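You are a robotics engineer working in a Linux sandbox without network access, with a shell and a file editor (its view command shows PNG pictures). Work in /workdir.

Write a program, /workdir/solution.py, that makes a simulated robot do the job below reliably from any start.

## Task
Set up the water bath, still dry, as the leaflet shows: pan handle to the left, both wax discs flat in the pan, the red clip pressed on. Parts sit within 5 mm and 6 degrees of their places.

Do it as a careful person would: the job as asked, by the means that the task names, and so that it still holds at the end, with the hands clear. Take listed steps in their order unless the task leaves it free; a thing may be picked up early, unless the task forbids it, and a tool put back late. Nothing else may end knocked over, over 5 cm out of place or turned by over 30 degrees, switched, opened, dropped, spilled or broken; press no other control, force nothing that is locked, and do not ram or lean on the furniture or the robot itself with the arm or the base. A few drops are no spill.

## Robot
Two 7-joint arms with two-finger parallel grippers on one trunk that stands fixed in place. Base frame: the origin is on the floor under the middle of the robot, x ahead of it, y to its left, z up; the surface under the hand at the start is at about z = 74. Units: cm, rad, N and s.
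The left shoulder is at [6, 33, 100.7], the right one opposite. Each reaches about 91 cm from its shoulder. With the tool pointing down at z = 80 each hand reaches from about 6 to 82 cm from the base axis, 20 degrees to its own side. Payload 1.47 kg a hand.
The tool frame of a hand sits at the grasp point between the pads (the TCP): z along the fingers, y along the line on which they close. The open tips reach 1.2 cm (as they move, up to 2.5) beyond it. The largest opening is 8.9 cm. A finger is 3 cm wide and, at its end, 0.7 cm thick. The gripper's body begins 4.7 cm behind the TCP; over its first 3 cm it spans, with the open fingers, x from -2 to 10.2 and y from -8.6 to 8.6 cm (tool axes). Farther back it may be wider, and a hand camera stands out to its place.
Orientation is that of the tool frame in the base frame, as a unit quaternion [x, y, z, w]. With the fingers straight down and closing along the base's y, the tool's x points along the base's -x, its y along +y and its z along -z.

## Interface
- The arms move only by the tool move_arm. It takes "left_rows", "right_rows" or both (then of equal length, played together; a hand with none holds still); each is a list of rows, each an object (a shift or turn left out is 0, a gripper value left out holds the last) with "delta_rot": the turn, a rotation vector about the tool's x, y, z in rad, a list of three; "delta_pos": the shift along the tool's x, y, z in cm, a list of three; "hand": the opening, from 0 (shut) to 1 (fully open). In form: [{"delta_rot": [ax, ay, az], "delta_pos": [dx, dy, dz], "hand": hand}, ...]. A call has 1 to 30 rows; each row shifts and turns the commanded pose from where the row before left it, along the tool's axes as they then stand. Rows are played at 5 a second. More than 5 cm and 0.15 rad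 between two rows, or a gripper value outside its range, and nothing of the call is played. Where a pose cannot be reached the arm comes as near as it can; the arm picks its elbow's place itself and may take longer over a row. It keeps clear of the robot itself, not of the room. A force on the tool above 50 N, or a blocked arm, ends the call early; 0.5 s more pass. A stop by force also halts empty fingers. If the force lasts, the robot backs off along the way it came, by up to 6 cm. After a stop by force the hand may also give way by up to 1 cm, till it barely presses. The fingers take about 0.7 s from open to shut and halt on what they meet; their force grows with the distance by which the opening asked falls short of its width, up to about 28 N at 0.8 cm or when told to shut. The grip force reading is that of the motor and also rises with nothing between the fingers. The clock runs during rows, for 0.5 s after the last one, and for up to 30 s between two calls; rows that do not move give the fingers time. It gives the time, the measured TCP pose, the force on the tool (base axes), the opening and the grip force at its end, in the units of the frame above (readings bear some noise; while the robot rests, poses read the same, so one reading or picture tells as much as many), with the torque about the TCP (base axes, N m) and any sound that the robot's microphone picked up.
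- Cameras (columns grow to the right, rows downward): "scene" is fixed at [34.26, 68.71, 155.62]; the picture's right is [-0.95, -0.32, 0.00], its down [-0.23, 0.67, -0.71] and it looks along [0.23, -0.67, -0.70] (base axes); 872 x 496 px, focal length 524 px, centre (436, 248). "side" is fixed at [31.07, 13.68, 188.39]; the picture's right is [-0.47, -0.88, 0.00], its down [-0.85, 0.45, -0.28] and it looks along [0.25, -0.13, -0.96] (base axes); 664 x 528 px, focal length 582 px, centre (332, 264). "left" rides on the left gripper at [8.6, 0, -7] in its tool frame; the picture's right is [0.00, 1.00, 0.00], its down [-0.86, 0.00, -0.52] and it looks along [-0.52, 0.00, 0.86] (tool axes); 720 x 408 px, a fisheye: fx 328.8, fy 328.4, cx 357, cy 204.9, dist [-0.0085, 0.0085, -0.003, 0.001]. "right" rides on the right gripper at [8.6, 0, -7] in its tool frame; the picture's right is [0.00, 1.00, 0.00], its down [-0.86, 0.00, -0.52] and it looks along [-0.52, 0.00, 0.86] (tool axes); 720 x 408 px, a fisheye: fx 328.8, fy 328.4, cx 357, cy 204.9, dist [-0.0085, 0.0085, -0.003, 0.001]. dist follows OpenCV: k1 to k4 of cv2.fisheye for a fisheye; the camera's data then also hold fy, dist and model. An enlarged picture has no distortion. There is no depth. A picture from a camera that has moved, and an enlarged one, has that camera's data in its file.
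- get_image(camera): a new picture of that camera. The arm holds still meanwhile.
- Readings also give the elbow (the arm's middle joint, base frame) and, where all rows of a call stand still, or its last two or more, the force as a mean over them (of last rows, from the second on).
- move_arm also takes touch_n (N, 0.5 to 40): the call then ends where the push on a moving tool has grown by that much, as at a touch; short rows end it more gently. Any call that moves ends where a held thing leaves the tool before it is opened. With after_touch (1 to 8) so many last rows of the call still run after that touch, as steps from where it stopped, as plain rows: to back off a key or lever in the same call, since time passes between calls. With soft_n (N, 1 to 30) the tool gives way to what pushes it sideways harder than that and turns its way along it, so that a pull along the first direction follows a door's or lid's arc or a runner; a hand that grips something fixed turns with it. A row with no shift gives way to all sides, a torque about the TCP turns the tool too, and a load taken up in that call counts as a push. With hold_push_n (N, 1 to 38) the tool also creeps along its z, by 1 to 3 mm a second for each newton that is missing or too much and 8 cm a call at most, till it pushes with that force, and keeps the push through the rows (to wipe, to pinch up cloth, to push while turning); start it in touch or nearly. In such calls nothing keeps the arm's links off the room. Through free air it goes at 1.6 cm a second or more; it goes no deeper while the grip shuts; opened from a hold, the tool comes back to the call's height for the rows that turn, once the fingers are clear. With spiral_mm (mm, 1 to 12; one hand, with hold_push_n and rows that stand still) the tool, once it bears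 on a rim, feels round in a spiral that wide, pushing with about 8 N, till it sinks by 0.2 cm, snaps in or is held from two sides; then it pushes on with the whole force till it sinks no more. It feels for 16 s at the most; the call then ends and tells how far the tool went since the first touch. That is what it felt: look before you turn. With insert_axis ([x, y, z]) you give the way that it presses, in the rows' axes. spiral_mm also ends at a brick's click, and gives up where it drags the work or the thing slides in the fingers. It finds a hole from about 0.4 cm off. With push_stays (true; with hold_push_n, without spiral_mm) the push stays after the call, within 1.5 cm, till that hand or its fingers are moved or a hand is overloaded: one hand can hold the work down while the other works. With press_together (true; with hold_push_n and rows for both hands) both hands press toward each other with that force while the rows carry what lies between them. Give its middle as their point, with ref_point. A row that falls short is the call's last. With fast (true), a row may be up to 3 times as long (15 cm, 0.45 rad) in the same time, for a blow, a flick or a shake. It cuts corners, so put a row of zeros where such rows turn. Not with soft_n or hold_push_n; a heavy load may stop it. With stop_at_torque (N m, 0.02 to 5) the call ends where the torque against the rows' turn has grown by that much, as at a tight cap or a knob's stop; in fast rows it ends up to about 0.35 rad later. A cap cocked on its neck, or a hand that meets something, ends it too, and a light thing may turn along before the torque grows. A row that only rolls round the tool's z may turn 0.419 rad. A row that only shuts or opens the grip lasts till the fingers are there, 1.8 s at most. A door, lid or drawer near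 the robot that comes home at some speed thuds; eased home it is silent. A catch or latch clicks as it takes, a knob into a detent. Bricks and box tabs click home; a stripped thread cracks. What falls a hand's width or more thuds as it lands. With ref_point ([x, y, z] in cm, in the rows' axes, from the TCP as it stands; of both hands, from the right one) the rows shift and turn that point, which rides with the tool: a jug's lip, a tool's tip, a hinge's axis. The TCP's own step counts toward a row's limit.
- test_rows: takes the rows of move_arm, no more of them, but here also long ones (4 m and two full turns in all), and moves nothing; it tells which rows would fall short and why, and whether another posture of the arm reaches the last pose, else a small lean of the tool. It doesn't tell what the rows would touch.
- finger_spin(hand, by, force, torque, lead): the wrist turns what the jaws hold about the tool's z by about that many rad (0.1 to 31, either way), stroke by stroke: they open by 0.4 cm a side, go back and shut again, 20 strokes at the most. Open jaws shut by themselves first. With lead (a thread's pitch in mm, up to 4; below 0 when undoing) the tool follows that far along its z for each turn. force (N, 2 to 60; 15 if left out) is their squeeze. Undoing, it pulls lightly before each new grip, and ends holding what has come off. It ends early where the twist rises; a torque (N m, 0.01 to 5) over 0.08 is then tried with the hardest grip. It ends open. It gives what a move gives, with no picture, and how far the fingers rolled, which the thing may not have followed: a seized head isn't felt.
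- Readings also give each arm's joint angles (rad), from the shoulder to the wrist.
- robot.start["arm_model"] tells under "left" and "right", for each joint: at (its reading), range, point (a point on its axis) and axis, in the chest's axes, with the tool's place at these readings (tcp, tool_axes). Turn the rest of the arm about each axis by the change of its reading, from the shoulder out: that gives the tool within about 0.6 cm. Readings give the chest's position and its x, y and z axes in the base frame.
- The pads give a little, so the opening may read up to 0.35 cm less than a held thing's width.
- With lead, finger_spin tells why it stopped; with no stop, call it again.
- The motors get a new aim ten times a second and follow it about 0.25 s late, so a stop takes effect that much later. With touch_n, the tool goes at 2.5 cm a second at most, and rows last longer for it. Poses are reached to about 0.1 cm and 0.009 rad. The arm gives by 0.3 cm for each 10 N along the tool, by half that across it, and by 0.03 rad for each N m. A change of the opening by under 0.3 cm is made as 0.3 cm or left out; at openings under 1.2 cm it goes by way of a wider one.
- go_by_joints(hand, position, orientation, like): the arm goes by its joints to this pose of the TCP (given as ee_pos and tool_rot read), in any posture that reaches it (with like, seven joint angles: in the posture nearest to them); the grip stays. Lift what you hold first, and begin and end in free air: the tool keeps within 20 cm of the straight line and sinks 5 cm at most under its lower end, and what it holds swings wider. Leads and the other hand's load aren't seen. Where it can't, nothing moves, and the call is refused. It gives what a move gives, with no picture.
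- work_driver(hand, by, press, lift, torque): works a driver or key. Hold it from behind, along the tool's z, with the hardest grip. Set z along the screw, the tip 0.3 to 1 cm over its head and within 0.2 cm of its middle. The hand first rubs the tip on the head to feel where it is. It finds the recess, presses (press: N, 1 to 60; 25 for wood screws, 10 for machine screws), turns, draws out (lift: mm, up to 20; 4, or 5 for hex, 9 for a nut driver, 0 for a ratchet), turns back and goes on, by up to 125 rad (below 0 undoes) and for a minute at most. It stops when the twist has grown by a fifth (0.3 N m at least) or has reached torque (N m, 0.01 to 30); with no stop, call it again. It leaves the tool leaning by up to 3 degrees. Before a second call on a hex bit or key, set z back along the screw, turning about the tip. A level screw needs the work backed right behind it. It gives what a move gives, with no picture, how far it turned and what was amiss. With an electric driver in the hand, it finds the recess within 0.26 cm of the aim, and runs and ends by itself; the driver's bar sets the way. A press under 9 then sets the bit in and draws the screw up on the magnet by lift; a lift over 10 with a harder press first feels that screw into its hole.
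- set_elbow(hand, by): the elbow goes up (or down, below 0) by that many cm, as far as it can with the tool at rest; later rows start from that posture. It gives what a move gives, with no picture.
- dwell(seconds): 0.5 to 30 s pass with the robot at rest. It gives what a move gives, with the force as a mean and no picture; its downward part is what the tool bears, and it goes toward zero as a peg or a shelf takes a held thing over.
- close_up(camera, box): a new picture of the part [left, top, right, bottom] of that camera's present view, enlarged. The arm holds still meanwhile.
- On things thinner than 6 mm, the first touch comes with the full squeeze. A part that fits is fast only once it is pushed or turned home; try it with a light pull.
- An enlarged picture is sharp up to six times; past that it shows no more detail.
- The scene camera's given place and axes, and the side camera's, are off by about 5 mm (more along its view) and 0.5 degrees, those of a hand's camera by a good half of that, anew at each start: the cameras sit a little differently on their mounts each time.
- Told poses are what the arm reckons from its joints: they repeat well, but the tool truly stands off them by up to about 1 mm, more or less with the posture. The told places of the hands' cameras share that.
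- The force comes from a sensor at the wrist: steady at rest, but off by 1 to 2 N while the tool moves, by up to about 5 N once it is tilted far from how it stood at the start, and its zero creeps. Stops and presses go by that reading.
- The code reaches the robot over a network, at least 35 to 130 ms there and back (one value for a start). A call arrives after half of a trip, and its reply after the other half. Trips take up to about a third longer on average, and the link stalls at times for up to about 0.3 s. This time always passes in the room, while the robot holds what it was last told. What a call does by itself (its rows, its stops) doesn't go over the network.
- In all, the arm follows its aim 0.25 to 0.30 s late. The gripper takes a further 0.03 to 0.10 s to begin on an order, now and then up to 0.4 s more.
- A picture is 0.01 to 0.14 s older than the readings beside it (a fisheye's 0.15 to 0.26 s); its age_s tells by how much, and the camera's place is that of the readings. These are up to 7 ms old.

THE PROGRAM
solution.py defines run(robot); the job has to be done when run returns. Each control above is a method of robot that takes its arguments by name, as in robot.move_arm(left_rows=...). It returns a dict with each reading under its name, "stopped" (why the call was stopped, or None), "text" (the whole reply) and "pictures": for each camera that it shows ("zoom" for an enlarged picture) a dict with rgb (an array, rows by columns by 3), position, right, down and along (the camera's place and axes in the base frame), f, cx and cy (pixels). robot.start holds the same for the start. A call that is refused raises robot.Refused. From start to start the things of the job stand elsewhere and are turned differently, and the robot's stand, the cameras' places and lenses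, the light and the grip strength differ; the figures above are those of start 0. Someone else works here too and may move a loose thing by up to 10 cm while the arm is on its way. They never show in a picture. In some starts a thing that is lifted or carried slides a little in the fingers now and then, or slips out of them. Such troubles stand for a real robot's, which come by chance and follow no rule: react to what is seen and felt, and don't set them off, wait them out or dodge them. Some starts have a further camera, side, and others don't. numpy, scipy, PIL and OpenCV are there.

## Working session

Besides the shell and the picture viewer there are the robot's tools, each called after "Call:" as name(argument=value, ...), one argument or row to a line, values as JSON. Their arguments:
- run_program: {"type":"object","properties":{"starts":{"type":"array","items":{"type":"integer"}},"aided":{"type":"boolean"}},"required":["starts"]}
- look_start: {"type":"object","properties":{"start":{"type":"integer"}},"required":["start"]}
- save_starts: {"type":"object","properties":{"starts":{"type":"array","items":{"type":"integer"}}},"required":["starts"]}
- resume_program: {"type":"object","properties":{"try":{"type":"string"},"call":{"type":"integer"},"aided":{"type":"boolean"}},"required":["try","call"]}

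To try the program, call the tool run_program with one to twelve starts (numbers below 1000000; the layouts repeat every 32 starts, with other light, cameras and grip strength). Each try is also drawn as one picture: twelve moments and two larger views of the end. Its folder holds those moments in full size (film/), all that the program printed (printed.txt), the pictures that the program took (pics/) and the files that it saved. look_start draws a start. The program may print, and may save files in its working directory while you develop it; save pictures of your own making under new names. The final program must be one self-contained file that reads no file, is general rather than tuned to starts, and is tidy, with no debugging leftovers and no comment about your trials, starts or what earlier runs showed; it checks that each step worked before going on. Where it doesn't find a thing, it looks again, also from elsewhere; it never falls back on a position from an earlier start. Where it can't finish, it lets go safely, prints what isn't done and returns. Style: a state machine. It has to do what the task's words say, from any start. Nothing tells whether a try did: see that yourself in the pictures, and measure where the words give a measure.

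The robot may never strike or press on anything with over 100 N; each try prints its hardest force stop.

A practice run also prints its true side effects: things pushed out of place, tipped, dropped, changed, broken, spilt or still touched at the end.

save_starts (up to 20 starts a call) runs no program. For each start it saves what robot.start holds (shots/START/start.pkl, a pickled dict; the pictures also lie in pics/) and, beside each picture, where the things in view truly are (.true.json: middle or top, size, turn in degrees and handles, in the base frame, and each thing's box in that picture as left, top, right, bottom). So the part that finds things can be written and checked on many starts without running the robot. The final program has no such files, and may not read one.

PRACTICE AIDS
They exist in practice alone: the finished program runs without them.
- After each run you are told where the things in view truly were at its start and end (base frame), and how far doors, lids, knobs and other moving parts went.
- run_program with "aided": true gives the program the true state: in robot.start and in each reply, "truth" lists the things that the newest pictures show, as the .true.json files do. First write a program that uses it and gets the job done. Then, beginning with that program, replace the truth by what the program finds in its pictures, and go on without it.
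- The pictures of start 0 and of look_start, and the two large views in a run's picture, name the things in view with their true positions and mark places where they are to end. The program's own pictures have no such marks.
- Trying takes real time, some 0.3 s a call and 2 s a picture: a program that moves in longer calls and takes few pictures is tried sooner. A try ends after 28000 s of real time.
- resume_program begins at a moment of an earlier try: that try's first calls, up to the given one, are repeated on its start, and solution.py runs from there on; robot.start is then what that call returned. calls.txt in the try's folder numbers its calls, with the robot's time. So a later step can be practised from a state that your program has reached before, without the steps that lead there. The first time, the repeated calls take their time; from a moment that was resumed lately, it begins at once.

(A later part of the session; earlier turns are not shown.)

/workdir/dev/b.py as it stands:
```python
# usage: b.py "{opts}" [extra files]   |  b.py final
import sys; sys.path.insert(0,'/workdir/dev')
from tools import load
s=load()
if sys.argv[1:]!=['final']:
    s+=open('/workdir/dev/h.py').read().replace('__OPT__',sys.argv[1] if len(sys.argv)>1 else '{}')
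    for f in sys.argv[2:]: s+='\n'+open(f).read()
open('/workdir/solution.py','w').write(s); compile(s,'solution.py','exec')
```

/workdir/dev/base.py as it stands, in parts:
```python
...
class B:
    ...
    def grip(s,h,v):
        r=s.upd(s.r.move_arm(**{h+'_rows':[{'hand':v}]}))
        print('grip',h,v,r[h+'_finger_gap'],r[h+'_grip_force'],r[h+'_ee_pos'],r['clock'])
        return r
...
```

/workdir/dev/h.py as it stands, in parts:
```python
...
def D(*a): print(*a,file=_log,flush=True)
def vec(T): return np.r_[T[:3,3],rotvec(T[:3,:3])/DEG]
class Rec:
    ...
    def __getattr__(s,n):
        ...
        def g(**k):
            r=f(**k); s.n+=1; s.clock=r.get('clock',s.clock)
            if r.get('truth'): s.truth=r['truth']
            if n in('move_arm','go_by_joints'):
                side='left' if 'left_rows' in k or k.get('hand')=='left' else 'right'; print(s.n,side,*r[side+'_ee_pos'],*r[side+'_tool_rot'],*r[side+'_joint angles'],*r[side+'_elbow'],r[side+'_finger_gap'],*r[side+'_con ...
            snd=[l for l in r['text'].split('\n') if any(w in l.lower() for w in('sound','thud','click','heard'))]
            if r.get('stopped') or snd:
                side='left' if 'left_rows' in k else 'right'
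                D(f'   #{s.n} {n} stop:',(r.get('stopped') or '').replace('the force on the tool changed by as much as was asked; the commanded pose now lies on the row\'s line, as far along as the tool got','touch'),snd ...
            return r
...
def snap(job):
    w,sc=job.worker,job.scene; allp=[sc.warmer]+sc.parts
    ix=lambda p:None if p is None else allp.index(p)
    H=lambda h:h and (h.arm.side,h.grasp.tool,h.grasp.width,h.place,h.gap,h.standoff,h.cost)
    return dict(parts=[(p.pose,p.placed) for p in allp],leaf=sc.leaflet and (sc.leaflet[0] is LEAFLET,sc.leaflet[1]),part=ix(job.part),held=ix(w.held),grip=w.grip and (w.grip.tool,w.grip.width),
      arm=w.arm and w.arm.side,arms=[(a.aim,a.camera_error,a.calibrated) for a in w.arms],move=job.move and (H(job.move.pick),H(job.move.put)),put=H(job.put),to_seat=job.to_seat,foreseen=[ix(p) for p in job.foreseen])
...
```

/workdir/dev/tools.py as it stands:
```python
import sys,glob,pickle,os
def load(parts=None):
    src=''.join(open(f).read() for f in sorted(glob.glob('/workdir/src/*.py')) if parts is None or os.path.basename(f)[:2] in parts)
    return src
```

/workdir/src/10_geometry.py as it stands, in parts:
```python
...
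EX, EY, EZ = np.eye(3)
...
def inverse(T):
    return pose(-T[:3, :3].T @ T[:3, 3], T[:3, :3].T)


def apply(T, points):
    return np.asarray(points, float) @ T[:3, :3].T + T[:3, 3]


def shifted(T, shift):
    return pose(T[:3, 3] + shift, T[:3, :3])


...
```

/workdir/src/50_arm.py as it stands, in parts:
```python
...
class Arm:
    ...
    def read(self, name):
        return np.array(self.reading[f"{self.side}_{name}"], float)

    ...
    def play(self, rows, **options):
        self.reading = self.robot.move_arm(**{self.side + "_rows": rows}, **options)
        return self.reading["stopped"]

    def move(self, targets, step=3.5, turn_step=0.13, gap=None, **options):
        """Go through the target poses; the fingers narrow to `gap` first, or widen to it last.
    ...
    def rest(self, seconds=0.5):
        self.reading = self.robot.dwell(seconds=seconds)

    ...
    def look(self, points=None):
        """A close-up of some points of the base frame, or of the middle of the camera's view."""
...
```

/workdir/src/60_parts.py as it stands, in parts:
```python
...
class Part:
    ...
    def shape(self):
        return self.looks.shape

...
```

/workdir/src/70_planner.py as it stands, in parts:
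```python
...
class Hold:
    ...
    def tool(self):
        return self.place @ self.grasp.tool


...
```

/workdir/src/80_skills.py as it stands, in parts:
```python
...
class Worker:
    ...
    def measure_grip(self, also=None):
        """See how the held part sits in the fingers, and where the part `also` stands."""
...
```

View /workdir/tmp/m.png

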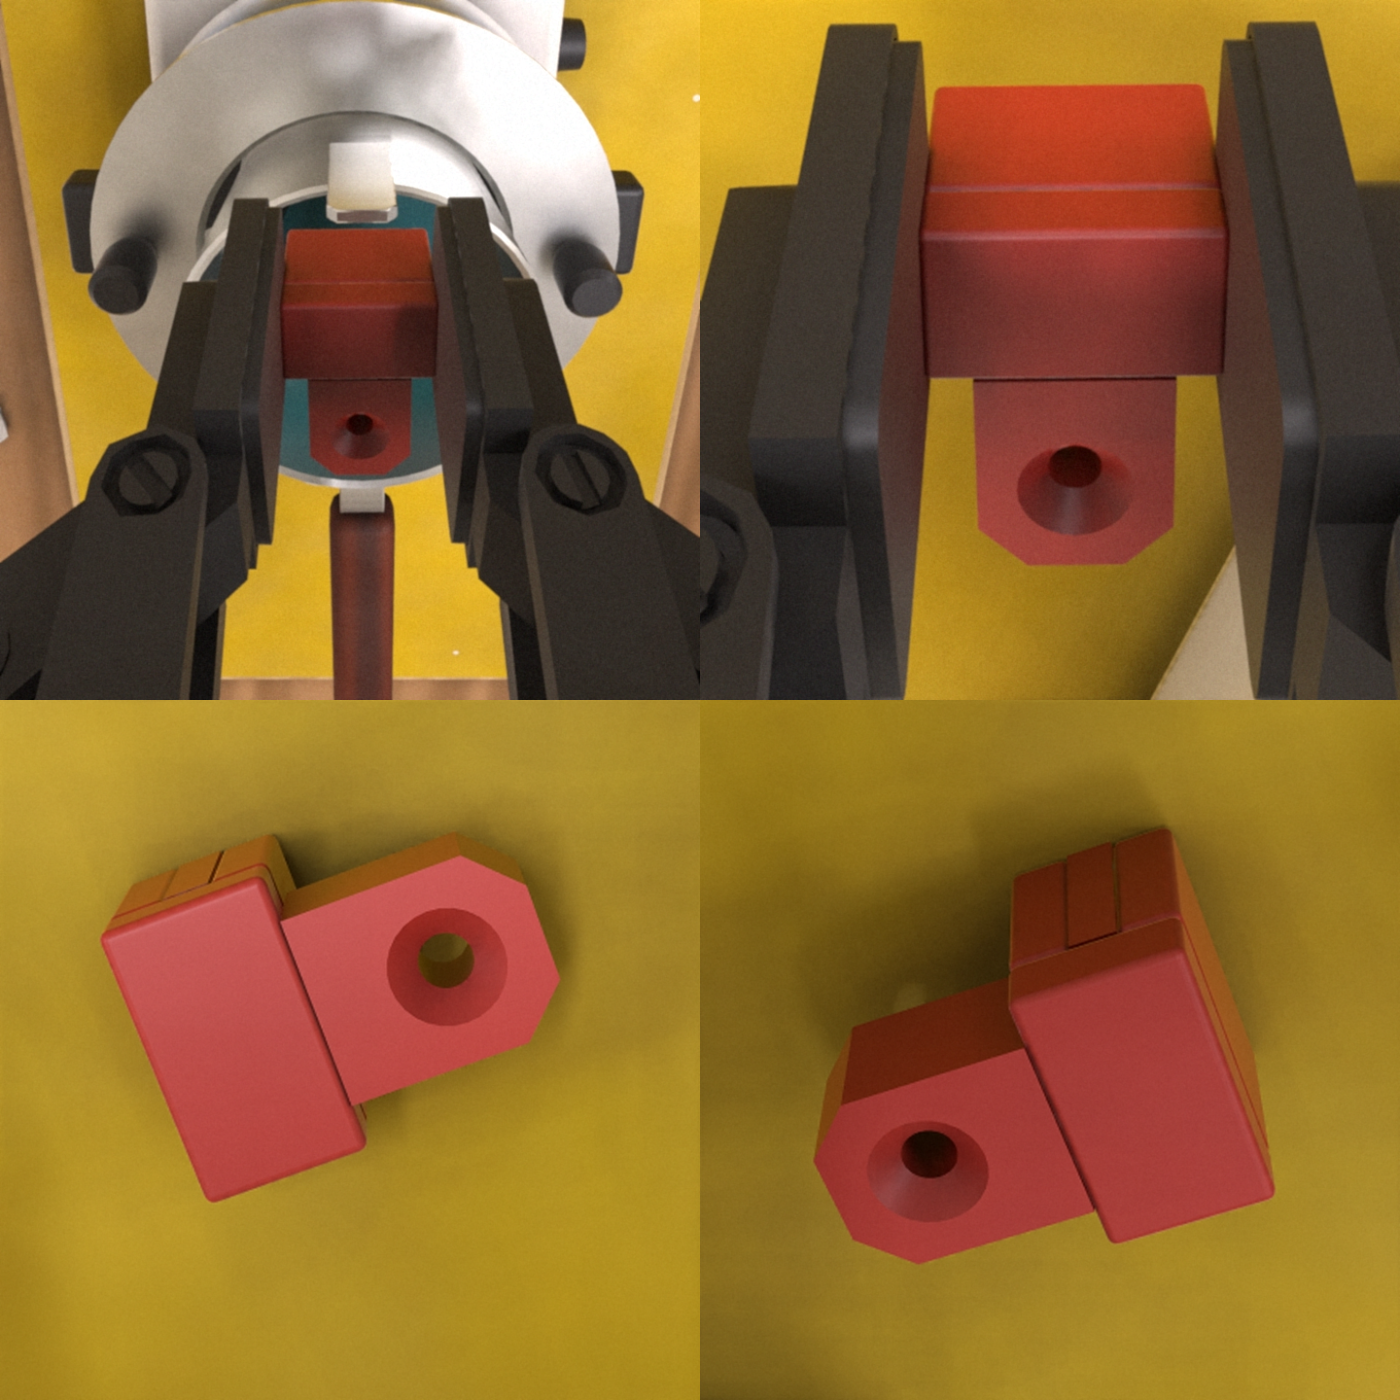

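```bash
cd /workdir && cat > dev/x2.py <<'E'
def experiment(job):
    w=job.worker; a=w.arm; sc=job.scene; part=job.part
    def rep(t):
        T=inverse(sc.seat(part))@a.tool@inverse(w.grip.tool)
        D('  *',t,'rel',vec(T),'F',a.read('contact_force'),'M',a.read('wrist_torque'),'gap',a.gap,'|',(a.reading['stopped'] or '')[:150])
    def pic(n):
        v=a.look(apply(sc.seat(part),part.shape.outline*2.5)); cv2.imwrite(f'p{n}.jpg',v.rgb[:,:,::-1])
    a.rest(); rep('hover')
    seat=job.put.tool
    a.move([shifted(seat,2.1*EZ)],step=.4); a.rest(); rep('near'); pic(0)
    a.move([shifted(seat,-0.3*EZ)],step=0.1,touch_n=3); rep('touch'); a.rest(); rep('rest'); pic(1)
    a.move([shifted(seat,-0.6*EZ)],step=0.1,touch_n=8); rep('touch8'); a.rest(); rep('rest'); pic(2)
    D(a.reading['text'])
E
python3 dev/b.py "{'resume':'/workdir/runs/017_start5/s383_PRESS.pkl'}" dev/x2.py
```

```text
(no output)
```

Call:
resume_program(
  try="017_start5",
  call=383,
)

```text
start 5: the program ran to its end; ended at 719 s after 13 calls; force stops 0; side effects: thermo clip is still touched; picture: runs/018_start5/film.png
truly, at the start (base frame, cm): enamel pot middle [74.2, 39.9, 78.3], turned 16.0 degrees; trivet middle [46.6, 29.1, 76.1], turned -133.0 degrees; steam collar middle [69.0, -30.9, 76.7], turned -111.0 degrees; melting pan middle [52.5, -22.2, 80.4], turned -90.0 degrees; wax disc middle [51.3, 15.3, 76.1], turned -179.0 degrees; wax disc middle [72.2, 16.8, 76.1], turned -158.0 degrees; dial thermometer middle [63.5, 16.6, 77.2], turned 155.0 degrees; thermometer clip middle [54.8, -9.2, 76.4], turned -159.0 degrees; wax warmer middle [62.4, 3.0, 78.2], turned -90.0 degrees
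truly, at the end (base frame, cm): enamel pot middle [63.1, 3.0, 84.1], turned 90.0 degrees; trivet middle [64.3, 3.5, 82.3], turned 30.0 degrees; steam collar middle [63.0, 2.9, 87.8], turned -90.0 degrees; melting pan middle [62.8, 7.7, 88.2], turned -89.0 degrees; wax disc middle [63.2, 3.0, 84.3], turned -52.0 degrees; wax disc middle [62.8, 2.8, 85.9], turned 41.0 degrees; dial thermometer middle [63.2, 16.7, 77.2], turned 155.0 degrees; thermometer clip middle [63.1, -0.9, 94.4], turned -89.0 degrees; wax warmer middle [62.4, 3.0, 78.2], turned -90.0 degrees; yellow work board middle [62.0, 3.0, 76.9], turned -90.0 degrees; water bath leaflet middle [92.9, 2.6, 87.3], turned -84.0 degrees
```

```bash
cd /workdir && cut -c1-330 runs/018_start5/dev.txt | head -14; python3 -c "
import cv2,numpy as np
cv2.imwrite('tmp/m.png',np.hstack([cv2.resize(cv2.imread(f'runs/018_start5/p{i}.jpg'),(560,560)) for i in range(3)]))"
```

```text
  * hover rel [-0.03  0.05  3.21 -0.14  0.08 -0.1 ] F [-0.2 -0.6 -0.2] M [ 0.09 -0.02 -0.01] gap 2.4 | 
  * near rel [-0.03  0.08  2.17 -0.14  0.08 -0.1 ] F [-0.5 -0.7  0.1] M [ 0.1  -0.06  0.01] gap 2.4 | 
   #389 move_arm stop: stopped in row 10 (left hand): touch [] [-1.  -0.7  0.6]
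  * touch rel [-0.03  0.07  1.56 -0.14  0.08 -0.1 ] F [-1.  -0.7  0.6] M [ 0.13 -0.08  0.01] gap 2.4 | stopped in row 10 (left hand): the force on the tool changed by as much as was asked; the commanded pose now lies on the row's line, as far along as t
  * rest rel [-0.02  0.07  1.56 -0.14  0.08 -0.1 ] F [-0.7 -0.4  0.1] M [ 0.08 -0.08  0.01] gap 2.4 | 
   #393 move_arm stop: stopped in row 9 (left hand): touch [] [-0.5 -0.5  0.2]
  * touch8 rel [-0.05  0.05  1.49  0.1  -0.16 -0.08] F [-0.5 -0.5  0.2] M [ 0.08 -0.07  0.01] gap 2.4 | stopped in row 9 (left hand): the force on the tool changed by as much as was asked; the commanded pose now lies on the row's line, as far along as th
  * rest rel [-0.04  0.09  1.56  0.1  -0.16 -0.08] F [-0.3 -0.4 -0.3] M [ 0.05 -0.03 -0.01] gap 2.4 | 
clock: 719.4
left_ee_pos: [63.17, -1.98, 96.67]
left_tool_rot: [0.709, -0.701, 0.056, 0.056]
left_contact_force: [-0.5, -0.3, -0.1]
left_mean force: [-0.47, -0.37, -0.08]
left_wrist_torque: [0.05, -0.06, 0.0]
```

View /workdir/tmp/m.png

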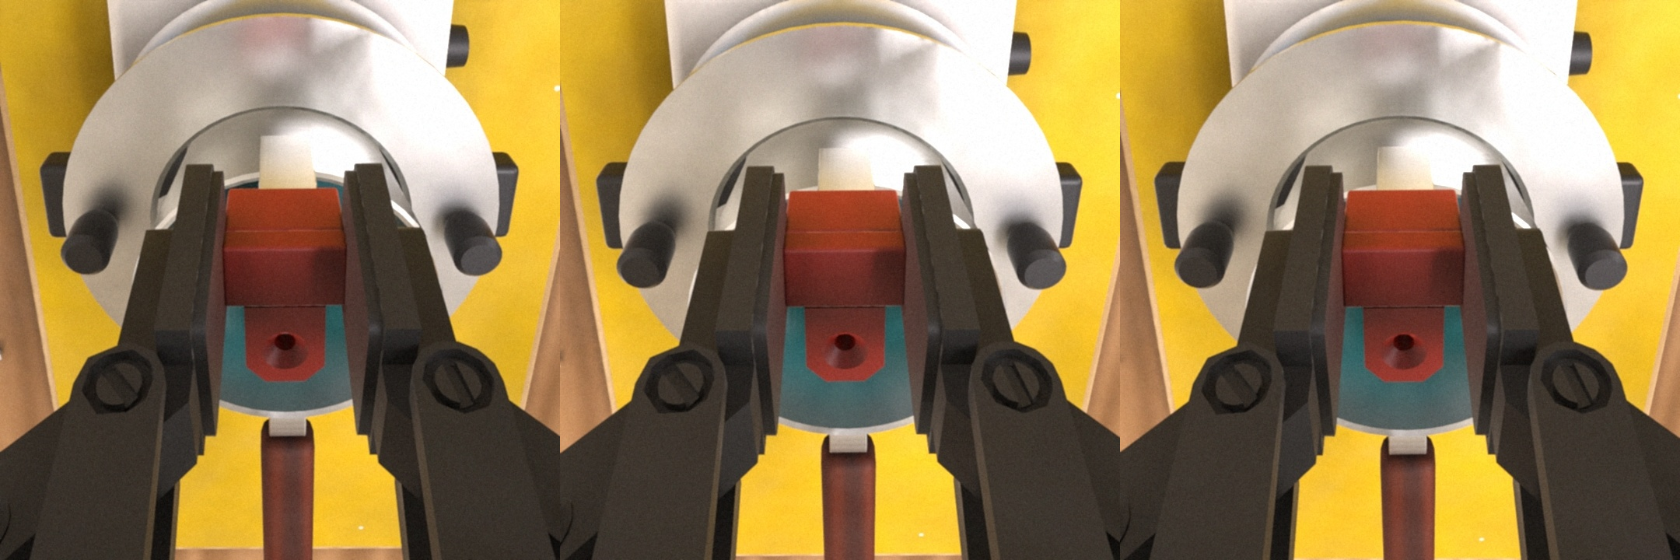

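```bash
cd /workdir && cat > dev/x2.py <<'E'
def experiment(job):
    w=job.worker; a=w.arm; sc=job.scene; part=job.part
    def rep(t):
        T=inverse(sc.seat(part))@a.tool@inverse(w.grip.tool)
        D('  *',t,'rel',vec(T),'F',a.read('contact_force'),'M',a.read('wrist_torque'),'gap',a.gap,'|',(a.reading['stopped'] or '')[:20])
    seat=job.put.tool; S=sc.seat(part)
    def exact(T):
        for k in range(2):
            a.move([T if not k else shifted(a.aim,T[:3,3]-a.tool[:3,3])],step=.4)
    for dx,dy in [(0,0),(.04,0),(.08,0),(.12,0),(-.04,0),(-.08,0),(-.12,0)]:
        exact(shifted(seat,S[:3,:3]@[dx,dy,1.9])); rep(('near',dx,dy))
        a.move([shifted(a.aim,-1.2*EZ)],step=0.1,touch_n=4); rep('   touch')
        a.move([shifted(a.aim,(seat[2,3]+1.9-a.aim[2,3])*EZ)],step=0.3)
E
python3 dev/b.py "{'resume':'/workdir/runs/017_start5/s383_PRESS.pkl'}" dev/x2.py
```

```text
(no output)
```

Call:
resume_program(
  try="017_start5",
  call=383,
)

```text
start 5: the program ran to its end; ended at 743 s after 28 calls; force stops 0; side effects: thermo clip is still touched; picture: runs/019_start5/film.png
truly, at the start (base frame, cm): enamel pot middle [74.2, 39.9, 78.3], turned 16.0 degrees; trivet middle [46.6, 29.1, 76.1], turned -133.0 degrees; steam collar middle [69.0, -30.9, 76.7], turned -111.0 degrees; melting pan middle [52.5, -22.2, 80.4], turned -90.0 degrees; wax disc middle [51.3, 15.3, 76.1], turned -179.0 degrees; wax disc middle [72.2, 16.8, 76.1], turned -158.0 degrees; dial thermometer middle [63.5, 16.6, 77.2], turned 155.0 degrees; thermometer clip middle [54.8, -9.2, 76.4], turned -159.0 degrees; wax warmer middle [62.4, 3.0, 78.2], turned -90.0 degrees
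truly, at the end (base frame, cm): enamel pot middle [63.1, 2.9, 84.1], turned 90.0 degrees; steam collar middle [63.0, 2.9, 87.8], turned -90.0 degrees; melting pan middle [62.8, 7.6, 88.2], turned -89.0 degrees; wax disc middle [62.8, 2.7, 85.9], turned 40.0 degrees; dial thermometer middle [63.2, 16.7, 77.2], turned 155.0 degrees; thermometer clip middle [63.0, -0.8, 94.7], turned -89.0 degrees; wax warmer middle [62.4, 3.0, 78.2], turned -90.0 degrees; yellow work board middle [62.0, 3.0, 76.9], turned -90.0 degrees; water bath leaflet middle [92.9, 2.6, 87.3], turned -84.0 degrees
```

```bash
cd /workdir && grep -v "move_arm stop" runs/019_start5/dev.txt | cut -c1-200 | head -30
```

```text
  * ('near', 0, 0) rel [-0.07  0.    1.89 -0.06  0.   -0.1 ] F [-0.3 -0.4  0. ] M [ 0.06 -0.02  0.  ] gap 2.4 | 
  *    touch rel [ 0.01 -0.    1.57 -0.14  0.08 -0.1 ] F [-0.5 -0.2  0.8] M [ 0.09 -0.05  0.01] gap 2.4 | stopped in row 9 (le
  * ('near', 0.04, 0) rel [ 0.01 -0.03  1.88 -0.14  0.08 -0.1 ] F [-0.4 -0.8 -0.1] M [ 0.12 -0.04  0.  ] gap 2.4 | 
  *    touch rel [ 0.02  0.03  1.55 -0.14  0.08 -0.1 ] F [-0.4 -0.1  1. ] M [ 0.08 -0.03  0.  ] gap 2.4 | stopped in row 9 (le
  * ('near', 0.08, 0) rel [ 0.03  0.01  1.87  0.3  -0.08  0.42] F [-0.1 -0.9 -0.2] M [ 0.13  0.   -0.01] gap 2.4 | 
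  *    touch rel [ 0.06  0.01  1.56  0.3  -0.08  0.42] F [-0.2 -0.5  0.9] M [0.14 0.   0.  ] gap 2.4 | stopped in row 9 (le
  * ('near', 0.12, 0) rel [ 0.12  0.13  1.84  0.26 -0.16 -0.07] F [-0.6 -0.4 -0.2] M [ 0.06 -0.08  0.01] gap 2.4 | 
  *    touch rel [ 0.12  0.09  1.55  0.26 -0.16 -0.07] F [-0.3 -0.3  0.5] M [ 0.09 -0.01  0.  ] gap 2.4 | stopped in row 9 (le
  * ('near', -0.04, 0) rel [-0.06 -0.07  1.96 -0.14  0.08 -0.1 ] F [-0.4 -0.2 -0.1] M [ 0.04 -0.04  0.  ] gap 2.4 | 
  *    touch rel [-0.   -0.06  0.79 -0.14  0.08 -0.1 ] F [-0.5  0.   0.1] M [ 0.07 -0.07  0.  ] gap 2.4 | 
  * ('near', -0.08, 0) rel [-0.15  0.03  1.89 -0.14  0.08 -0.1 ] F [-0.1 -0.3 -0.4] M [ 0.03  0.01 -0.01] gap 2.4 | 
  *    touch rel [-0.12  0.08  1.55 -0.14  0.08 -0.1 ] F [-0.2 -0.2  0.8] M [ 0.08 -0.02  0.  ] gap 2.4 | stopped in row 9 (le
  * ('near', -0.12, 0) rel [-0.16 -0.03  1.88 -0.14  0.08 -0.1 ] F [-0.2 -0.5 -0.2] M [ 0.07 -0.01  0.  ] gap 2.4 | 
  *    touch rel [-0.12 -0.02  1.55 -0.14  0.08 -0.1 ] F [-0.3 -0.4  0.7] M [ 0.1  -0.01 -0.01] gap 2.4 | stopped in row 8 (le
end #411 t743 w57
```

```bash
cd /workdir && cat > dev/x2.py <<'E'
def experiment(job):
    w=job.worker; a=w.arm; sc=job.scene; part=job.part
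    def rep(t):
        T=inverse(sc.seat(part))@a.tool@inverse(w.grip.tool)
        D('  *',t,round(ROBOT.clock),'rel',vec(T),'F',a.read('contact_force'),'M',a.read('wrist_torque'),'gap',a.gap,'|',(a.reading['stopped'] or '')[:250])
    def pic(n):
        v=a.look(apply(sc.seat(part),part.shape.outline*2.5)); cv2.imwrite(f'p{n}.jpg',v.rgb[:,:,::-1])
    seat=job.put.tool; S=sc.seat(part)
    a.move([shifted(seat,S[:3,:3]@[0.12,0,1.9])],step=.4); rep('near')
    a.move([shifted(a.aim,-1.2*EZ)],step=0.1,touch_n=3); rep('   touch')
    a.play([{}]*5,hold_push_n=12,spiral_mm=3,insert_axis=(-a.tool[2,:3]).tolist()); rep('spiral'); D([l for l in a.reading['text'].split('\n') if not l.startswith(('left_','right_','chest'))]); pic(0)
    a.aim=a.tool; w.measure_grip(sc.pan); rep('measured')
    for F in (20,30,38):
        a.play([{}]*10,hold_push_n=F,insert_axis=(-a.tool[2,:3]).tolist()); rep(F); D([l for l in a.reading['text'].split('\n') if not l.startswith(('left_','right_','chest'))])
        a.aim=a.tool; w.measure_grip(sc.pan); rep('measured'); pic(F)
E
python3 dev/b.py "{'resume':'/workdir/runs/017_start5/s383_PRESS.pkl'}" dev/x2.py
```

```text
(no output)
```

Call:
resume_program(
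  try="017_start5",
  call=383,
)

```text
start 5: the program ran to its end; ended at 744 s after 22 calls; force stops 0; side effects: melt pan is still touched; thermo clip is still touched; picture: runs/020_start5/film.png
truly, at the start (base frame, cm): enamel pot middle [74.2, 39.9, 78.3], turned 16.0 degrees; trivet middle [46.6, 29.1, 76.1], turned -133.0 degrees; steam collar middle [69.0, -30.9, 76.7], turned -111.0 degrees; melting pan middle [52.5, -22.2, 80.4], turned -90.0 degrees; wax disc middle [51.3, 15.3, 76.1], turned -179.0 degrees; wax disc middle [72.2, 16.8, 76.1], turned -158.0 degrees; dial thermometer middle [63.5, 16.6, 77.2], turned 155.0 degrees; thermometer clip middle [54.8, -9.2, 76.4], turned -159.0 degrees; wax warmer middle [62.4, 3.0, 78.2], turned -90.0 degrees
truly, at the end (base frame, cm): enamel pot middle [63.1, 3.0, 84.1], turned 90.0 degrees; steam collar middle [63.0, 2.8, 87.8], turned -91.0 degrees; melting pan middle [63.2, 7.1, 89.2], turned -93.0 degrees; wax disc middle [62.9, 2.4, 86.3], turned 37.0 degrees; dial thermometer middle [63.2, 16.7, 77.2], turned 155.0 degrees; thermometer clip middle [63.0, -3.9, 94.1], turned -86.0 degrees; wax warmer middle [62.4, 3.0, 78.2], turned -90.0 degrees; yellow work board middle [62.0, 3.0, 76.9], turned -90.0 degrees; water bath leaflet middle [92.9, 2.6, 87.3], turned -84.0 degrees
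```

```bash
cd /workdir && cut -c1-420 runs/020_start5/dev.txt | head -40
```

```text
  * near 707 rel [ 0.13  0.09  1.95 -0.14  0.08 -0.1 ] F [-0.5 -0.6 -0.1] M [ 0.08 -0.05  0.01] gap 2.4 | 
   #385 move_arm stop: stopped in row 9 (left hand): touch [] [-0.7  0.   0.8]
  *    touch 710 rel [ 0.13  0.1   1.56 -0.14  0.08 -0.1 ] F [-0.7  0.   0.8] M [ 0.06 -0.07  0.01] gap 2.4 | stopped in row 9 (left hand): the force on the tool changed by as much as was asked; the commanded pose now lies on the row's line, as far along as the tool got
  * spiral 727 rel [ 0.39  0.    1.54  0.78 -0.18 -0.44] F [ 1.9 -0.8  6.8] M [ 0.07 -0.09 -0.02] gap 2.4 | 
['clock: 726.7', "left joints allow a turn about the tool's z of: [2.269, -4.363]", 'the left tool went since the first touch: [-0.19, -0.17, 0.01]']
  #390 glance pan [0.74] [0.74] 125 d [ 0.05 -0.22  0.   -0.   -0.   -5.18] at [63.04  2.6  83.14] tilt 0.0 hd -94.2
  #390 measure_grip clip [0.82] [0.82] 140 d [ 0.03 -0.   -0.03  0.05  0.37 -0.09] at [63.1  -1.22 93.26] tilt 0.7 hd -89.5
  * measured 729 rel [0.11 0.29 1.51 0.74 0.22 4.65] F [ 1.6 -0.8  6.8] M [ 0.09 -0.08 -0.01] gap 2.4 | 
  * 20 732 rel [ 0.3   0.28  1.48  0.96 -0.17  5.07] F [-0.1 -1.  20.1] M [0.13 0.15 0.  ] gap 2.4 | 
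['clock: 731.7', "left joints allow a turn about the tool's z of: [2.269, -4.363]"]
  #393 glance pan [0.68] [0.68] 112 d [-0.03  0.03  0.    0.   -0.    0.35] at [63.01  2.63 83.14] tilt 0.0 hd -93.8
  #393 measure_grip clip [0.84] [0.84] 140 d [-0.02  0.   -0.    0.08  0.28 -0.  ] at [63.08 -1.45 93.22] tilt 0.9 hd -89.1
  * measured 733 rel [0.34 0.29 1.49 0.87 0.1  4.71] F [ 0. -1. 20.] M [0.1  0.15 0.  ] gap 2.4 | 
  * 30 737 rel [ 0.47  0.44  1.41  1.45 -0.13  4.68] F [-1.7 -0.7 29.7] M [0.15 0.19 0.02] gap 2.4 | 
['clock: 736.7', "left joints allow a turn about the tool's z of: [2.269, -4.363]"]
  #398 glance pan [0.69] [0.69] 88 d [ 0.03  0.07  0.   -0.   -0.    0.01] at [63.04  2.7  83.14] tilt 0.0 hd -93.8
  #398 measure_grip clip [0.83] [0.83] 140 d [-0.01  0.04  0.03  1.19  0.42  0.11] at [63.2  -1.6  93.18] tilt 0.3 hd -89.2
  * measured 738 rel [0.55 0.41 1.44 0.32 0.17 4.59] F [-0.9 -1.2 29.5] M [0.11 0.13 0.02] gap 2.4 | 
  * 38 742 rel [ 0.62  0.28 -0.97  0.14  0.49  4.74] F [-4.5 -0.2 37. ] M [0.45 0.45 0.08] gap 2.4 | 
['clock: 741.7', "left joints allow a turn about the tool's z of: [2.269, -4.363]"]
  #403 glance pan [0.67] [0.67] 33 d [ 0.06  0.57  0.    0.   -0.   -3.05] at [63.1   3.27 83.14] tilt 0.0 hd -96.9
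  #403 measure_grip clip [0.42, 0.48, 0.43, 0.53, 0.21] [0.53] 178 d [-2.09  0.02  1.31  1.81  3.35  0.62] at [63.04 -3.41 92.37] tilt 4.3 hd -88.7
  * measured 743 rel [ 2.93  0.67  0.63 -2.06  3.78  8.16] F [-4.  -0.7 36.9] M [0.53 0.44 0.08] gap 2.4 | 
end #405 t744 w117
```

```bash
cd /workdir && cat > dev/x2.py <<'E'
def experiment(job):
    w=job.worker; a=w.arm; sc=job.scene; part=job.part; S=sc.seat(part)
    def rel(): return inverse(S)@a.tool@inverse(w.grip.tool)
    def rep(t):
        D('  *',t,round(ROBOT.clock),'rel',vec(rel()),'F',a.read('contact_force'),'M',a.read('wrist_torque'),'gap',a.gap,'|',(a.reading['stopped'] or '')[:20],[l for l in a.reading['text'].split('\n') if not l.startswith(('left','right_','chest','clock','stopped'))])
    def pic(n):
        v=a.look(apply(sc.seat(part),part.shape.outline*2.5)); cv2.imwrite(f'p{n}.jpg',v.rgb[:,:,::-1])
    seat=job.put.tool
    for dx in [-.03,-.05,-.02,-.07,-.04,0,-.09,-.03,-.05,-.02]:
        a.move([shifted(seat,S[:3,:3]@[dx,-.03,1.9])],step=.4)
        st=a.move([shifted(a.aim,-0.9*EZ)],step=0.1,touch_n=3); rep(('peck',dx))
        if not st: break
        a.move([shifted(a.aim,0.3*EZ)],step=0.3)
    D('in at call',ROBOT.n); pickle.dump(dict(snap(job),state='PRESS',start=START),open(f's{ROBOT.n:03d}_PRESS.pkl','wb'))
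    a.move([shifted(a.aim,-1.5*EZ)],step=0.1,touch_n=3); rep('touch3')
    for F in (8,14,20,28,38):
        a.play([{}]*8,hold_push_n=F,insert_axis=(-a.tool[2,:3]).tolist()); rep(F)
        a.aim=a.tool; w.measure_grip(sc.pan); pic(F)
E
python3 dev/b.py "{'resume':'/workdir/runs/017_start5/s383_PRESS.pkl'}" dev/x2.py
```

```text
(no output)
```

Call:
resume_program(
  try="017_start5",
  call=383,
)

```text
start 5: the program ran to its end; ended at 758 s after 46 calls; force stops 0; side effects: melt pan is still touched; thermo clip is still touched; picture: runs/021_start5/film.png
truly, at the start (base frame, cm): enamel pot middle [74.2, 39.9, 78.3], turned 16.0 degrees; trivet middle [46.6, 29.1, 76.1], turned -133.0 degrees; steam collar middle [69.0, -30.9, 76.7], turned -111.0 degrees; melting pan middle [52.5, -22.2, 80.4], turned -90.0 degrees; wax disc middle [51.3, 15.3, 76.1], turned -179.0 degrees; wax disc middle [72.2, 16.8, 76.1], turned -158.0 degrees; dial thermometer middle [63.5, 16.6, 77.2], turned 155.0 degrees; thermometer clip middle [54.8, -9.2, 76.4], turned -159.0 degrees; wax warmer middle [62.4, 3.0, 78.2], turned -90.0 degrees
truly, at the end (base frame, cm): enamel pot middle [63.1, 3.0, 84.1], turned 90.0 degrees; steam collar middle [63.1, 2.8, 87.8], turned -90.0 degrees; melting pan middle [63.1, 7.2, 89.3], turned -89.0 degrees; wax disc middle [63.1, 2.6, 86.3], turned 40.0 degrees; dial thermometer middle [63.2, 16.7, 77.2], turned 155.0 degrees; thermometer clip middle [63.2, -1.9, 92.7], turned -89.0 degrees; wax warmer middle [62.4, 3.0, 78.2], turned -90.0 degrees; yellow work board middle [62.0, 3.0, 76.9], turned -90.0 degrees; water bath leaflet middle [92.9, 2.6, 87.3], turned -84.0 degrees
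```

```bash
cd /workdir && grep -v "move_arm stop" runs/021_start5/dev.txt | cut -c1-260 | head -40
```

```text
  * ('peck', -0.03) 709 rel [-0.03  0.03  1.55 -0.14  0.08 -0.1 ] F [-0.5 -0.4  0.9] M [ 0.07 -0.05  0.  ] gap 2.4 | stopped in row 8 (le []
  * ('peck', -0.05) 713 rel [-0.03 -0.03  1.55 -0.14  0.08 -0.1 ] F [-0.5 -0.2  0.6] M [ 0.07 -0.03  0.01] gap 2.4 | stopped in row 8 (le []
  * ('peck', -0.02) 717 rel [-0.01  0.    1.56  0.26 -0.16 -0.07] F [-0.3 -0.4  0.9] M [ 0.09 -0.01  0.  ] gap 2.4 | stopped in row 8 (le []
  * ('peck', -0.07) 720 rel [-0.03 -0.05  1.57 -0.02 -0.08  0.39] F [ 0.  -0.6  1.1] M [ 0.05 -0.04 -0.01] gap 2.4 | stopped in row 8 (le []
  * ('peck', -0.04) 724 rel [-0.02 -0.05  1.58  0.02 -0.08 -0.09] F [-0.3 -0.7  0.5] M [ 0.12 -0.03  0.  ] gap 2.4 | stopped in row 7 (le []
  * ('peck', 0) 728 rel [ 0.01  0.02  1.55  0.02 -0.08 -0.09] F [-0.3 -0.3  0.7] M [ 0.06 -0.02  0.  ] gap 2.4 | stopped in row 7 (le []
  * ('peck', -0.09) 732 rel [-0.03 -0.03  0.97  0.02 -0.08 -0.09] F [-0.1 -0.5  0.3] M [0.11 0.   0.  ] gap 2.4 |  []
in at call 403
  * touch3 735 rel [ 0.03  0.01  0.08  0.02 -0.08 -0.09] F [-0.4 -0.1  0.8] M [ 0.11 -0.01  0.  ] gap 2.4 | stopped in row 15 (l []
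  * 8 738 rel [ 0.11  0.08  0.07  0.5  -0.42 -0.13] F [-1.  -0.3  7.8] M [0.09 0.03 0.  ] gap 2.4 |  []
  #407 glance pan [0.75] [0.75] 101 d [ 0.06 -0.08 -0.    0.    0.    0.79] at [63.06  2.74 83.14] tilt 0.0 hd -88.2
  #407 measure_grip clip [0.85] [0.85] 141 d [ 0.02 -0.   -0.05 -0.08  0.76 -0.06] at [63.17 -0.96 91.78] tilt 0.6 hd -89.1
  * 14 742 rel [ 0.22  0.13 -0.01  0.84  0.09 -0.16] F [-1.4 -1.  14. ] M [0.08 0.05 0.  ] gap 2.4 |  []
  #412 glance pan [0.75] [0.75] 93 d [-0.    0.05 -0.    0.    0.   -0.1 ] at [63.05  2.78 83.14] tilt 0.0 hd -88.3
  #412 measure_grip clip [0.58, 0.5, 0.85] [0.85] 141 d [ 0.   -0.    0.01  0.02 -0.1  -0.08] at [63.25 -1.11 91.75] tilt 0.8 hd -89.2
  * 20 747 rel [ 0.36  0.22 -0.03  1.15 -0.17 -0.21] F [-2.5 -1.7 20. ] M [0.13 0.03 0.06] gap 2.4 |  []
  #417 glance pan [0.77] [0.77] 82 d [ 0.12  0.   -0.    0.    0.   -0.95] at [63.17  2.79 83.14] tilt 0.0 hd -89.3
  #417 measure_grip clip [0.55, 0.54, 0.52, 0.52, 0.51] [0.55] 163 d [ -0.67  -0.09   0.53  -2.29 -18.23  -2.79] at [63.41 -2.77 92.27] tilt 18.9 hd -92.4
  * 28 751 rel [  2.08   0.22   0.34   4.02 -18.8   -2.86] F [-1.8 -3.6 27.4] M [0.11 0.17 0.02] gap 2.4 |  ['heard: snap']
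  #422 glance pan [0.75] [0.75] 71 d [ 0.08  0.16 -0.    0.    0.   -0.16] at [63.25  2.95 83.14] tilt 0.0 hd -89.4
  #422 measure_grip clip [0.6, 0.74] [0.74] 87 d [  0.07  -0.01   0.44   0.45 -31.18  -2.49] at [63.36 -4.05 92.97] tilt 50.2 hd -98.2
  * 38 756 rel [  3.45   0.12   0.49   4.34 -50.43  -5.08] F [-3.5 -5.  36.4] M [0.1  0.21 0.06] gap 2.4 |  []
  #427 glance pan [0.5] [0.5] 31 d [ 0.01  0.24  0.    0.   -0.    1.8 ] at [63.26  3.19 83.14] tilt 0.0 hd -87.6
  #427 measure_grip clip [0.8] [0.8] 86 d [0.18 0.02 0.26 0.5  0.99 0.38] at [63.28 -4.11 92.41] tilt 49.5 hd -97.6
end #429 t758 w121
```

```bash
cd /workdir && python3 -c "
import cv2,numpy as np
ims=[cv2.resize(cv2.imread(f'runs/021_start5/p{i}.jpg'),(500,500)) for i in (8,14,20,28,38)]
import glob
fs=sorted(glob.glob('runs/021_start5/film/*'));print(fs[-4:])
cv2.imwrite('tmp/m.png',np.vstack([np.hstack(ims[:3]),np.hstack(ims[3:]+[cv2.resize(cv2.imread('runs/021_start5/v417_meas_clip.jpg'),(500,500))])]))"
```

```text
['runs/021_start5/film/08_742s.png', 'runs/021_start5/film/09_758s.png', 'runs/021_start5/film/10_758s.png', 'runs/021_start5/film/11_758s.png']
```

View /workdir/tmp/m.png

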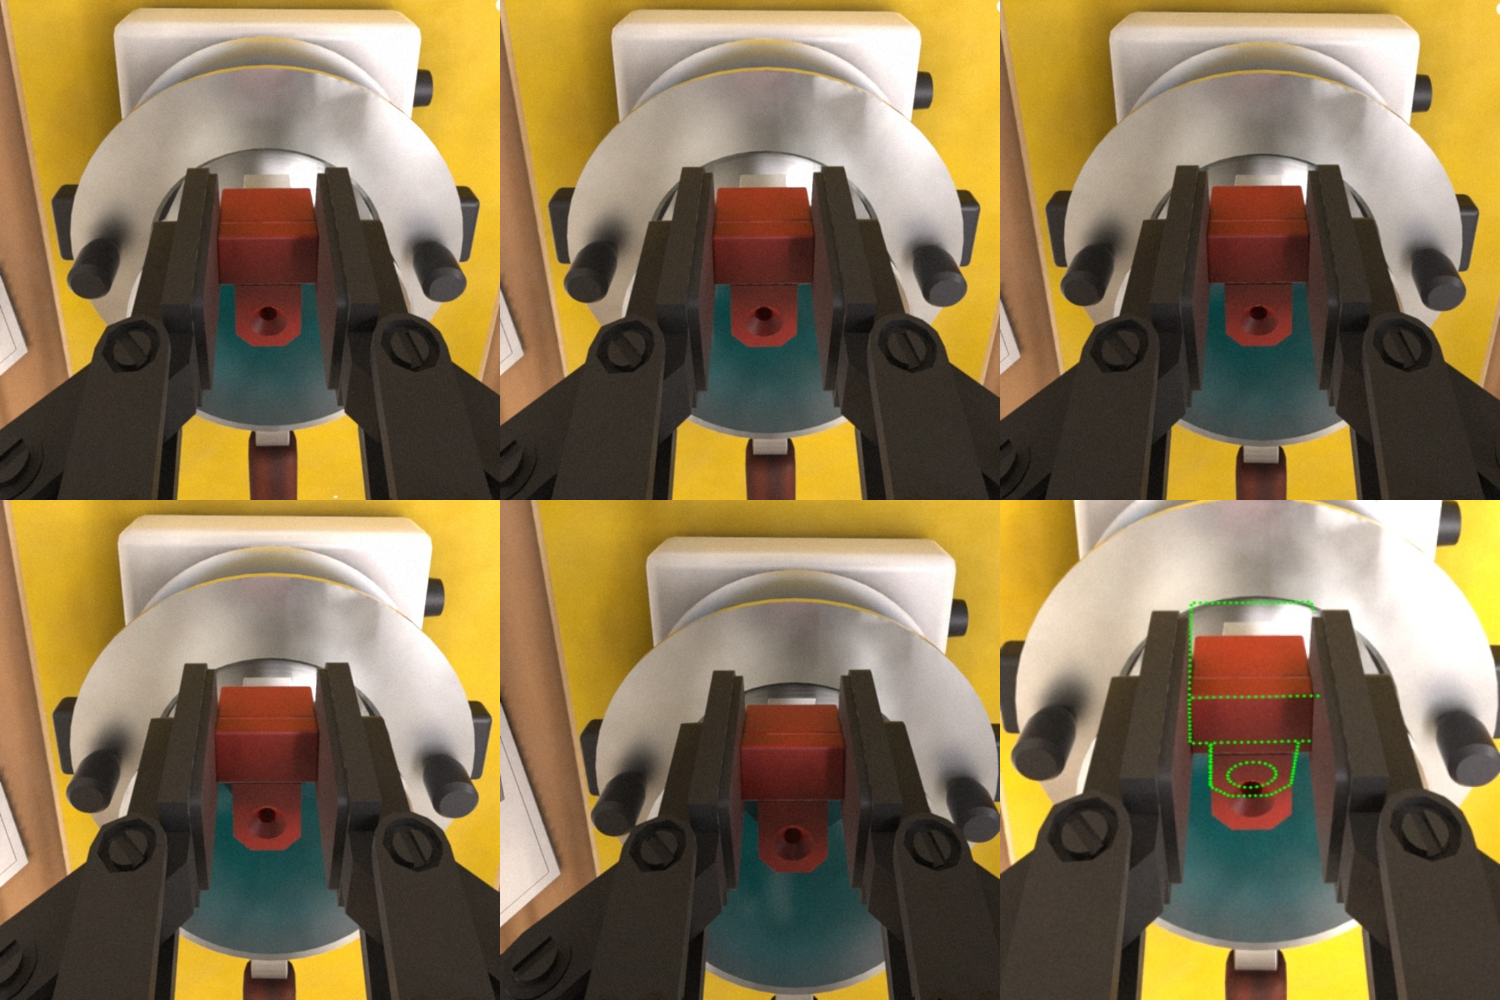

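```bash
cd /workdir && grep -v "^#.*CHOOSE" runs/017_start2/dev.txt | cut -c1-200 | head -24; echo ...; grep -A14 "CARRY pan" runs/017_start2/dev.txt | cut -c1-200 | head -40; grep "^  err" runs/017_start*/dev.txt
```

```text
#0 t0 w0 cpu0 START 
#2 t6 w3 cpu0 SURVEY 
  #38 inspect warmer [0.81, 0.79] [0.83 0.79] 401 d [-0.03  0.02 -0.13 -0.    0.    0.04] at [67.95  7.94 75.21] tilt 0.5 hd -90.0
  leaf True cal [(np.True_, array([ 0.04, -0.08, -0.1 ,  0.01, -0.03,  0.17])), (np.True_, array([ 0.08,  0.25,  0.62, -0.13,  0.08, -0.19]))] []
#38 t63 w49 cpu14 PLAN thermometer
  #44 inspect thermometer [0.73] [0.69 0.78] 318 d [-0.04  0.1  -0.18  0.52  0.67 -0.07] at [76.97 25.05 77.14] tilt 91.1 hd -144.0
  plan False l w0.28 g1.9 c0.3 sl19 at[74.53 27.07 78.84] cam-36 -> l w0.28 g1.0 c0.2 sl20 at[70.95 23.94 78.74] cam90
#44 t78 w60 cpu17 PICK thermometer
  #47 glance thermometer [0.79] [0.79] 128 d [-0.02 -0.04  0.   -0.    0.   -0.22] at [76.95 25.02 77.14] tilt 91.1 hd -144.2
  #54 measure_grip thermometer [0.68] [0.68] 126 d [ 0.07 -0.02  0.02 -0.01  1.89  0.02] at [75.85 26.06 81.28] tilt 93.0 hd -164.6
#54 t94 w72 cpu18 CARRY thermometer
  !! Trouble('the thermometer sits badly in the fingers') [(array([-0.15,  0.71,  0.21,  1.52,  0.18,  0.7 , -0.77]), array([73.53, 28.15, 83.09]))]
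#54 t94 w72 cpu18 RECOVER thermometer
   #55 move_arm stop: stopped in row 9 (left hand): the held thing left the tool; the commanded pose is now the measured one [] [0.3 0.2 0.4]
#56 t97 w75 cpu18 SURVEY thermometer
  leaf True cal [(np.True_, array([ 0.04, -0.08, -0.1 ,  0.01, -0.03,  0.17])), (np.True_, array([ 0.08,  0.25,  0.62, -0.13,  0.08, -0.19]))] ['thermometer']
#95 t172 w157 cpu60 PLAN pot
  #103 inspect pot [0.83, 0.82] [0.86 0.79] 415 d [-0.04  0.11 -0.04  0.    0.    0.05] at [73.14 41.64 75.17] tilt 0.3 hd 169.8
  plan True l w0.44 g2.0 c0.0 sl0 at[66.31 42.87 80.89] cam80 -> l w0.44 g1.1 c0.0 sl0 at[67.95 14.88 86.68] cam0
#103 t215 w178 cpu60 PICK pot
  #106 glance pot [0.8] [0.8] 182 d [ 0.02  0.02  0.   -0.   -0.    0.04] at [73.16 41.66 75.17] tilt 0.0 hd 169.9
  #113 measure_grip pot [0.69] [0.69] 152 d [-0.03 -0.07 -0.01 -0.14  0.25 -0.5 ] at [73.07 41.54 79.68] tilt 0.5 hd 169.4
#113 t233 w192 cpu61 CARRY pot
  #116 glance warmer [0.86] [0.86] 59 d [-0.02  0.04  0.    0.   -0.    0.05] at [67.94  7.98 75.21] tilt 0.0 hd -89.9
...
#209 t399 w330 cpu68 CARRY pan
  #213 glance collar [0.73] [0.73] 175 d [ 0.07 -0.06  0.    0.    0.    0.04] at [68.01  7.89 86.38] tilt 0.0 hd 90.5
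  #213 measure_grip pan [0.57, 0.39, 0.33, 0.29, 0.35] [0.57] 173 d [ 0.41 -0.06 -0.37 -1.23  0.25  0.4 ] at [67.55  7.29 89.3 ] tilt 1.8 hd -90.1
  #216 glance collar [0.71] [0.71] 172 d [-0.02 -0.03  0.   -0.    0.   -0.06] at [67.99  7.86 86.38] tilt 0.0 hd 90.5
  #216 measure_grip pan [0.58, 0.38, 0.37, 0.32, 0.37] [0.58] 173 d [-0.06  0.03  0.09 -0.03 -0.19  0.19] at [67.69  7.89 89.42] tilt 0.8 hd -89.9
#217 t416 w349 cpu68 PLACE pan
   #219 move_arm stop: stopped in row 11 (left hand): touch [] [-0.4  0.3 -1.1]
#221 t425 w357 cpu68 CHECK pan
  #228 inspect pan [0.68, 0.68] [0.72 0.64] 839 d [ 0.18  0.47 -0.05  0.12 -0.87  0.55] at [67.89  8.25 83.04] tilt 0.0 hd -89.5
  err [-0.39 -0.1  -0.05] [0.4  0.46]
#228 t438 w366 cpu69 CHOOSE pan
#228 t438 w366 cpu69 PLAN lower wax disc
  #234 inspect lower wax disc [0.86, 0.85] [0.85 0.87] 120 d [-0.02  0.1   0.   -0.    0.   -0.  ] at [59.85 22.85 75.21] tilt 0.7 hd -6.6
  plan True l w5.18 g6.8 c0.0 sl4 at[59.74 22.82 77.9 ] cam16 -> l w5.18 g5.9 c0.2 sl4 at[67.79  8.29 93.42] cam-22
#234 t451 w374 cpu70 PICK lower wax disc
runs/017_start2/dev.txt:  err [ 0.04 -0.01  0.02] [0.05 0.17]
runs/017_start2/dev.txt:  err [ 0.01 -0.17  0.05] [0.18 0.16]
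runs/017_start2/dev.txt:  err [-0.08  0.08  0.1 ] [0.15 0.38]
runs/017_start2/dev.txt:  err [-0.39 -0.1  -0.05] [0.4  0.46]
runs/017_start2/dev.txt:  err [ 0.18  0.83 -0.05] [0.85 0.  ]
runs/017_start5/dev.txt:  err [ 0.07  0.12 -0.03] [0.14 0.26]
runs/017_start5/dev.txt:  err [ 0.17 -0.01  0.06] [0.18 0.  ]
runs/017_start5/dev.txt:  err [-0.01 -0.02  0.04] [0.04 0.06]
runs/017_start5/dev.txt:  err [ 0.03 -0.17  0.06] [0.19 1.04]
runs/017_start5/dev.txt:  err [-0.18  0.24  0.04] [0.3 0. ]
runs/017_start5/dev.txt:  err [ 0.07 -0.14  0.03] [0.16 0.  ]
```

```bash
cd /workdir && python3 -c "
import cv2,numpy as np
d='runs/017_start2/'
ims=[cv2.imread(d+f+'.jpg') for f in ('v044_insp_therm','v054_meas_therm','v213_meas_pan','v216_meas_pan','v228_insp_pan')]
import glob
p=cv2.imread(glob.glob(d+'v20*_meas_pan.jpg')[0])
cv2.imwrite('tmp/m.png',np.vstack([np.hstack([ims[0],ims[1],p]),np.hstack(ims[2:])]))"; grep -B3 "CARRY pan" runs/017_start2/dev.txt | cut -c1-200 | head
```

```text
#198 t376 w315 cpu67 PICK pan
  #202 glance pan [0.65] [0.65] 285 d [-0.02  0.06 -0.   -0.    0.    0.05] at [ 59.69 -21.9   75.35] tilt 0.0 hd 7.5
  #209 measure_grip pan [0.69] [0.69] 168 d [ 0.06  0.01 -0.3   0.13  0.31  0.01] at [ 56.74 -22.31  80.49] tilt 0.2 hd 7.7
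#209 t399 w330 cpu68 CARRY pan
```

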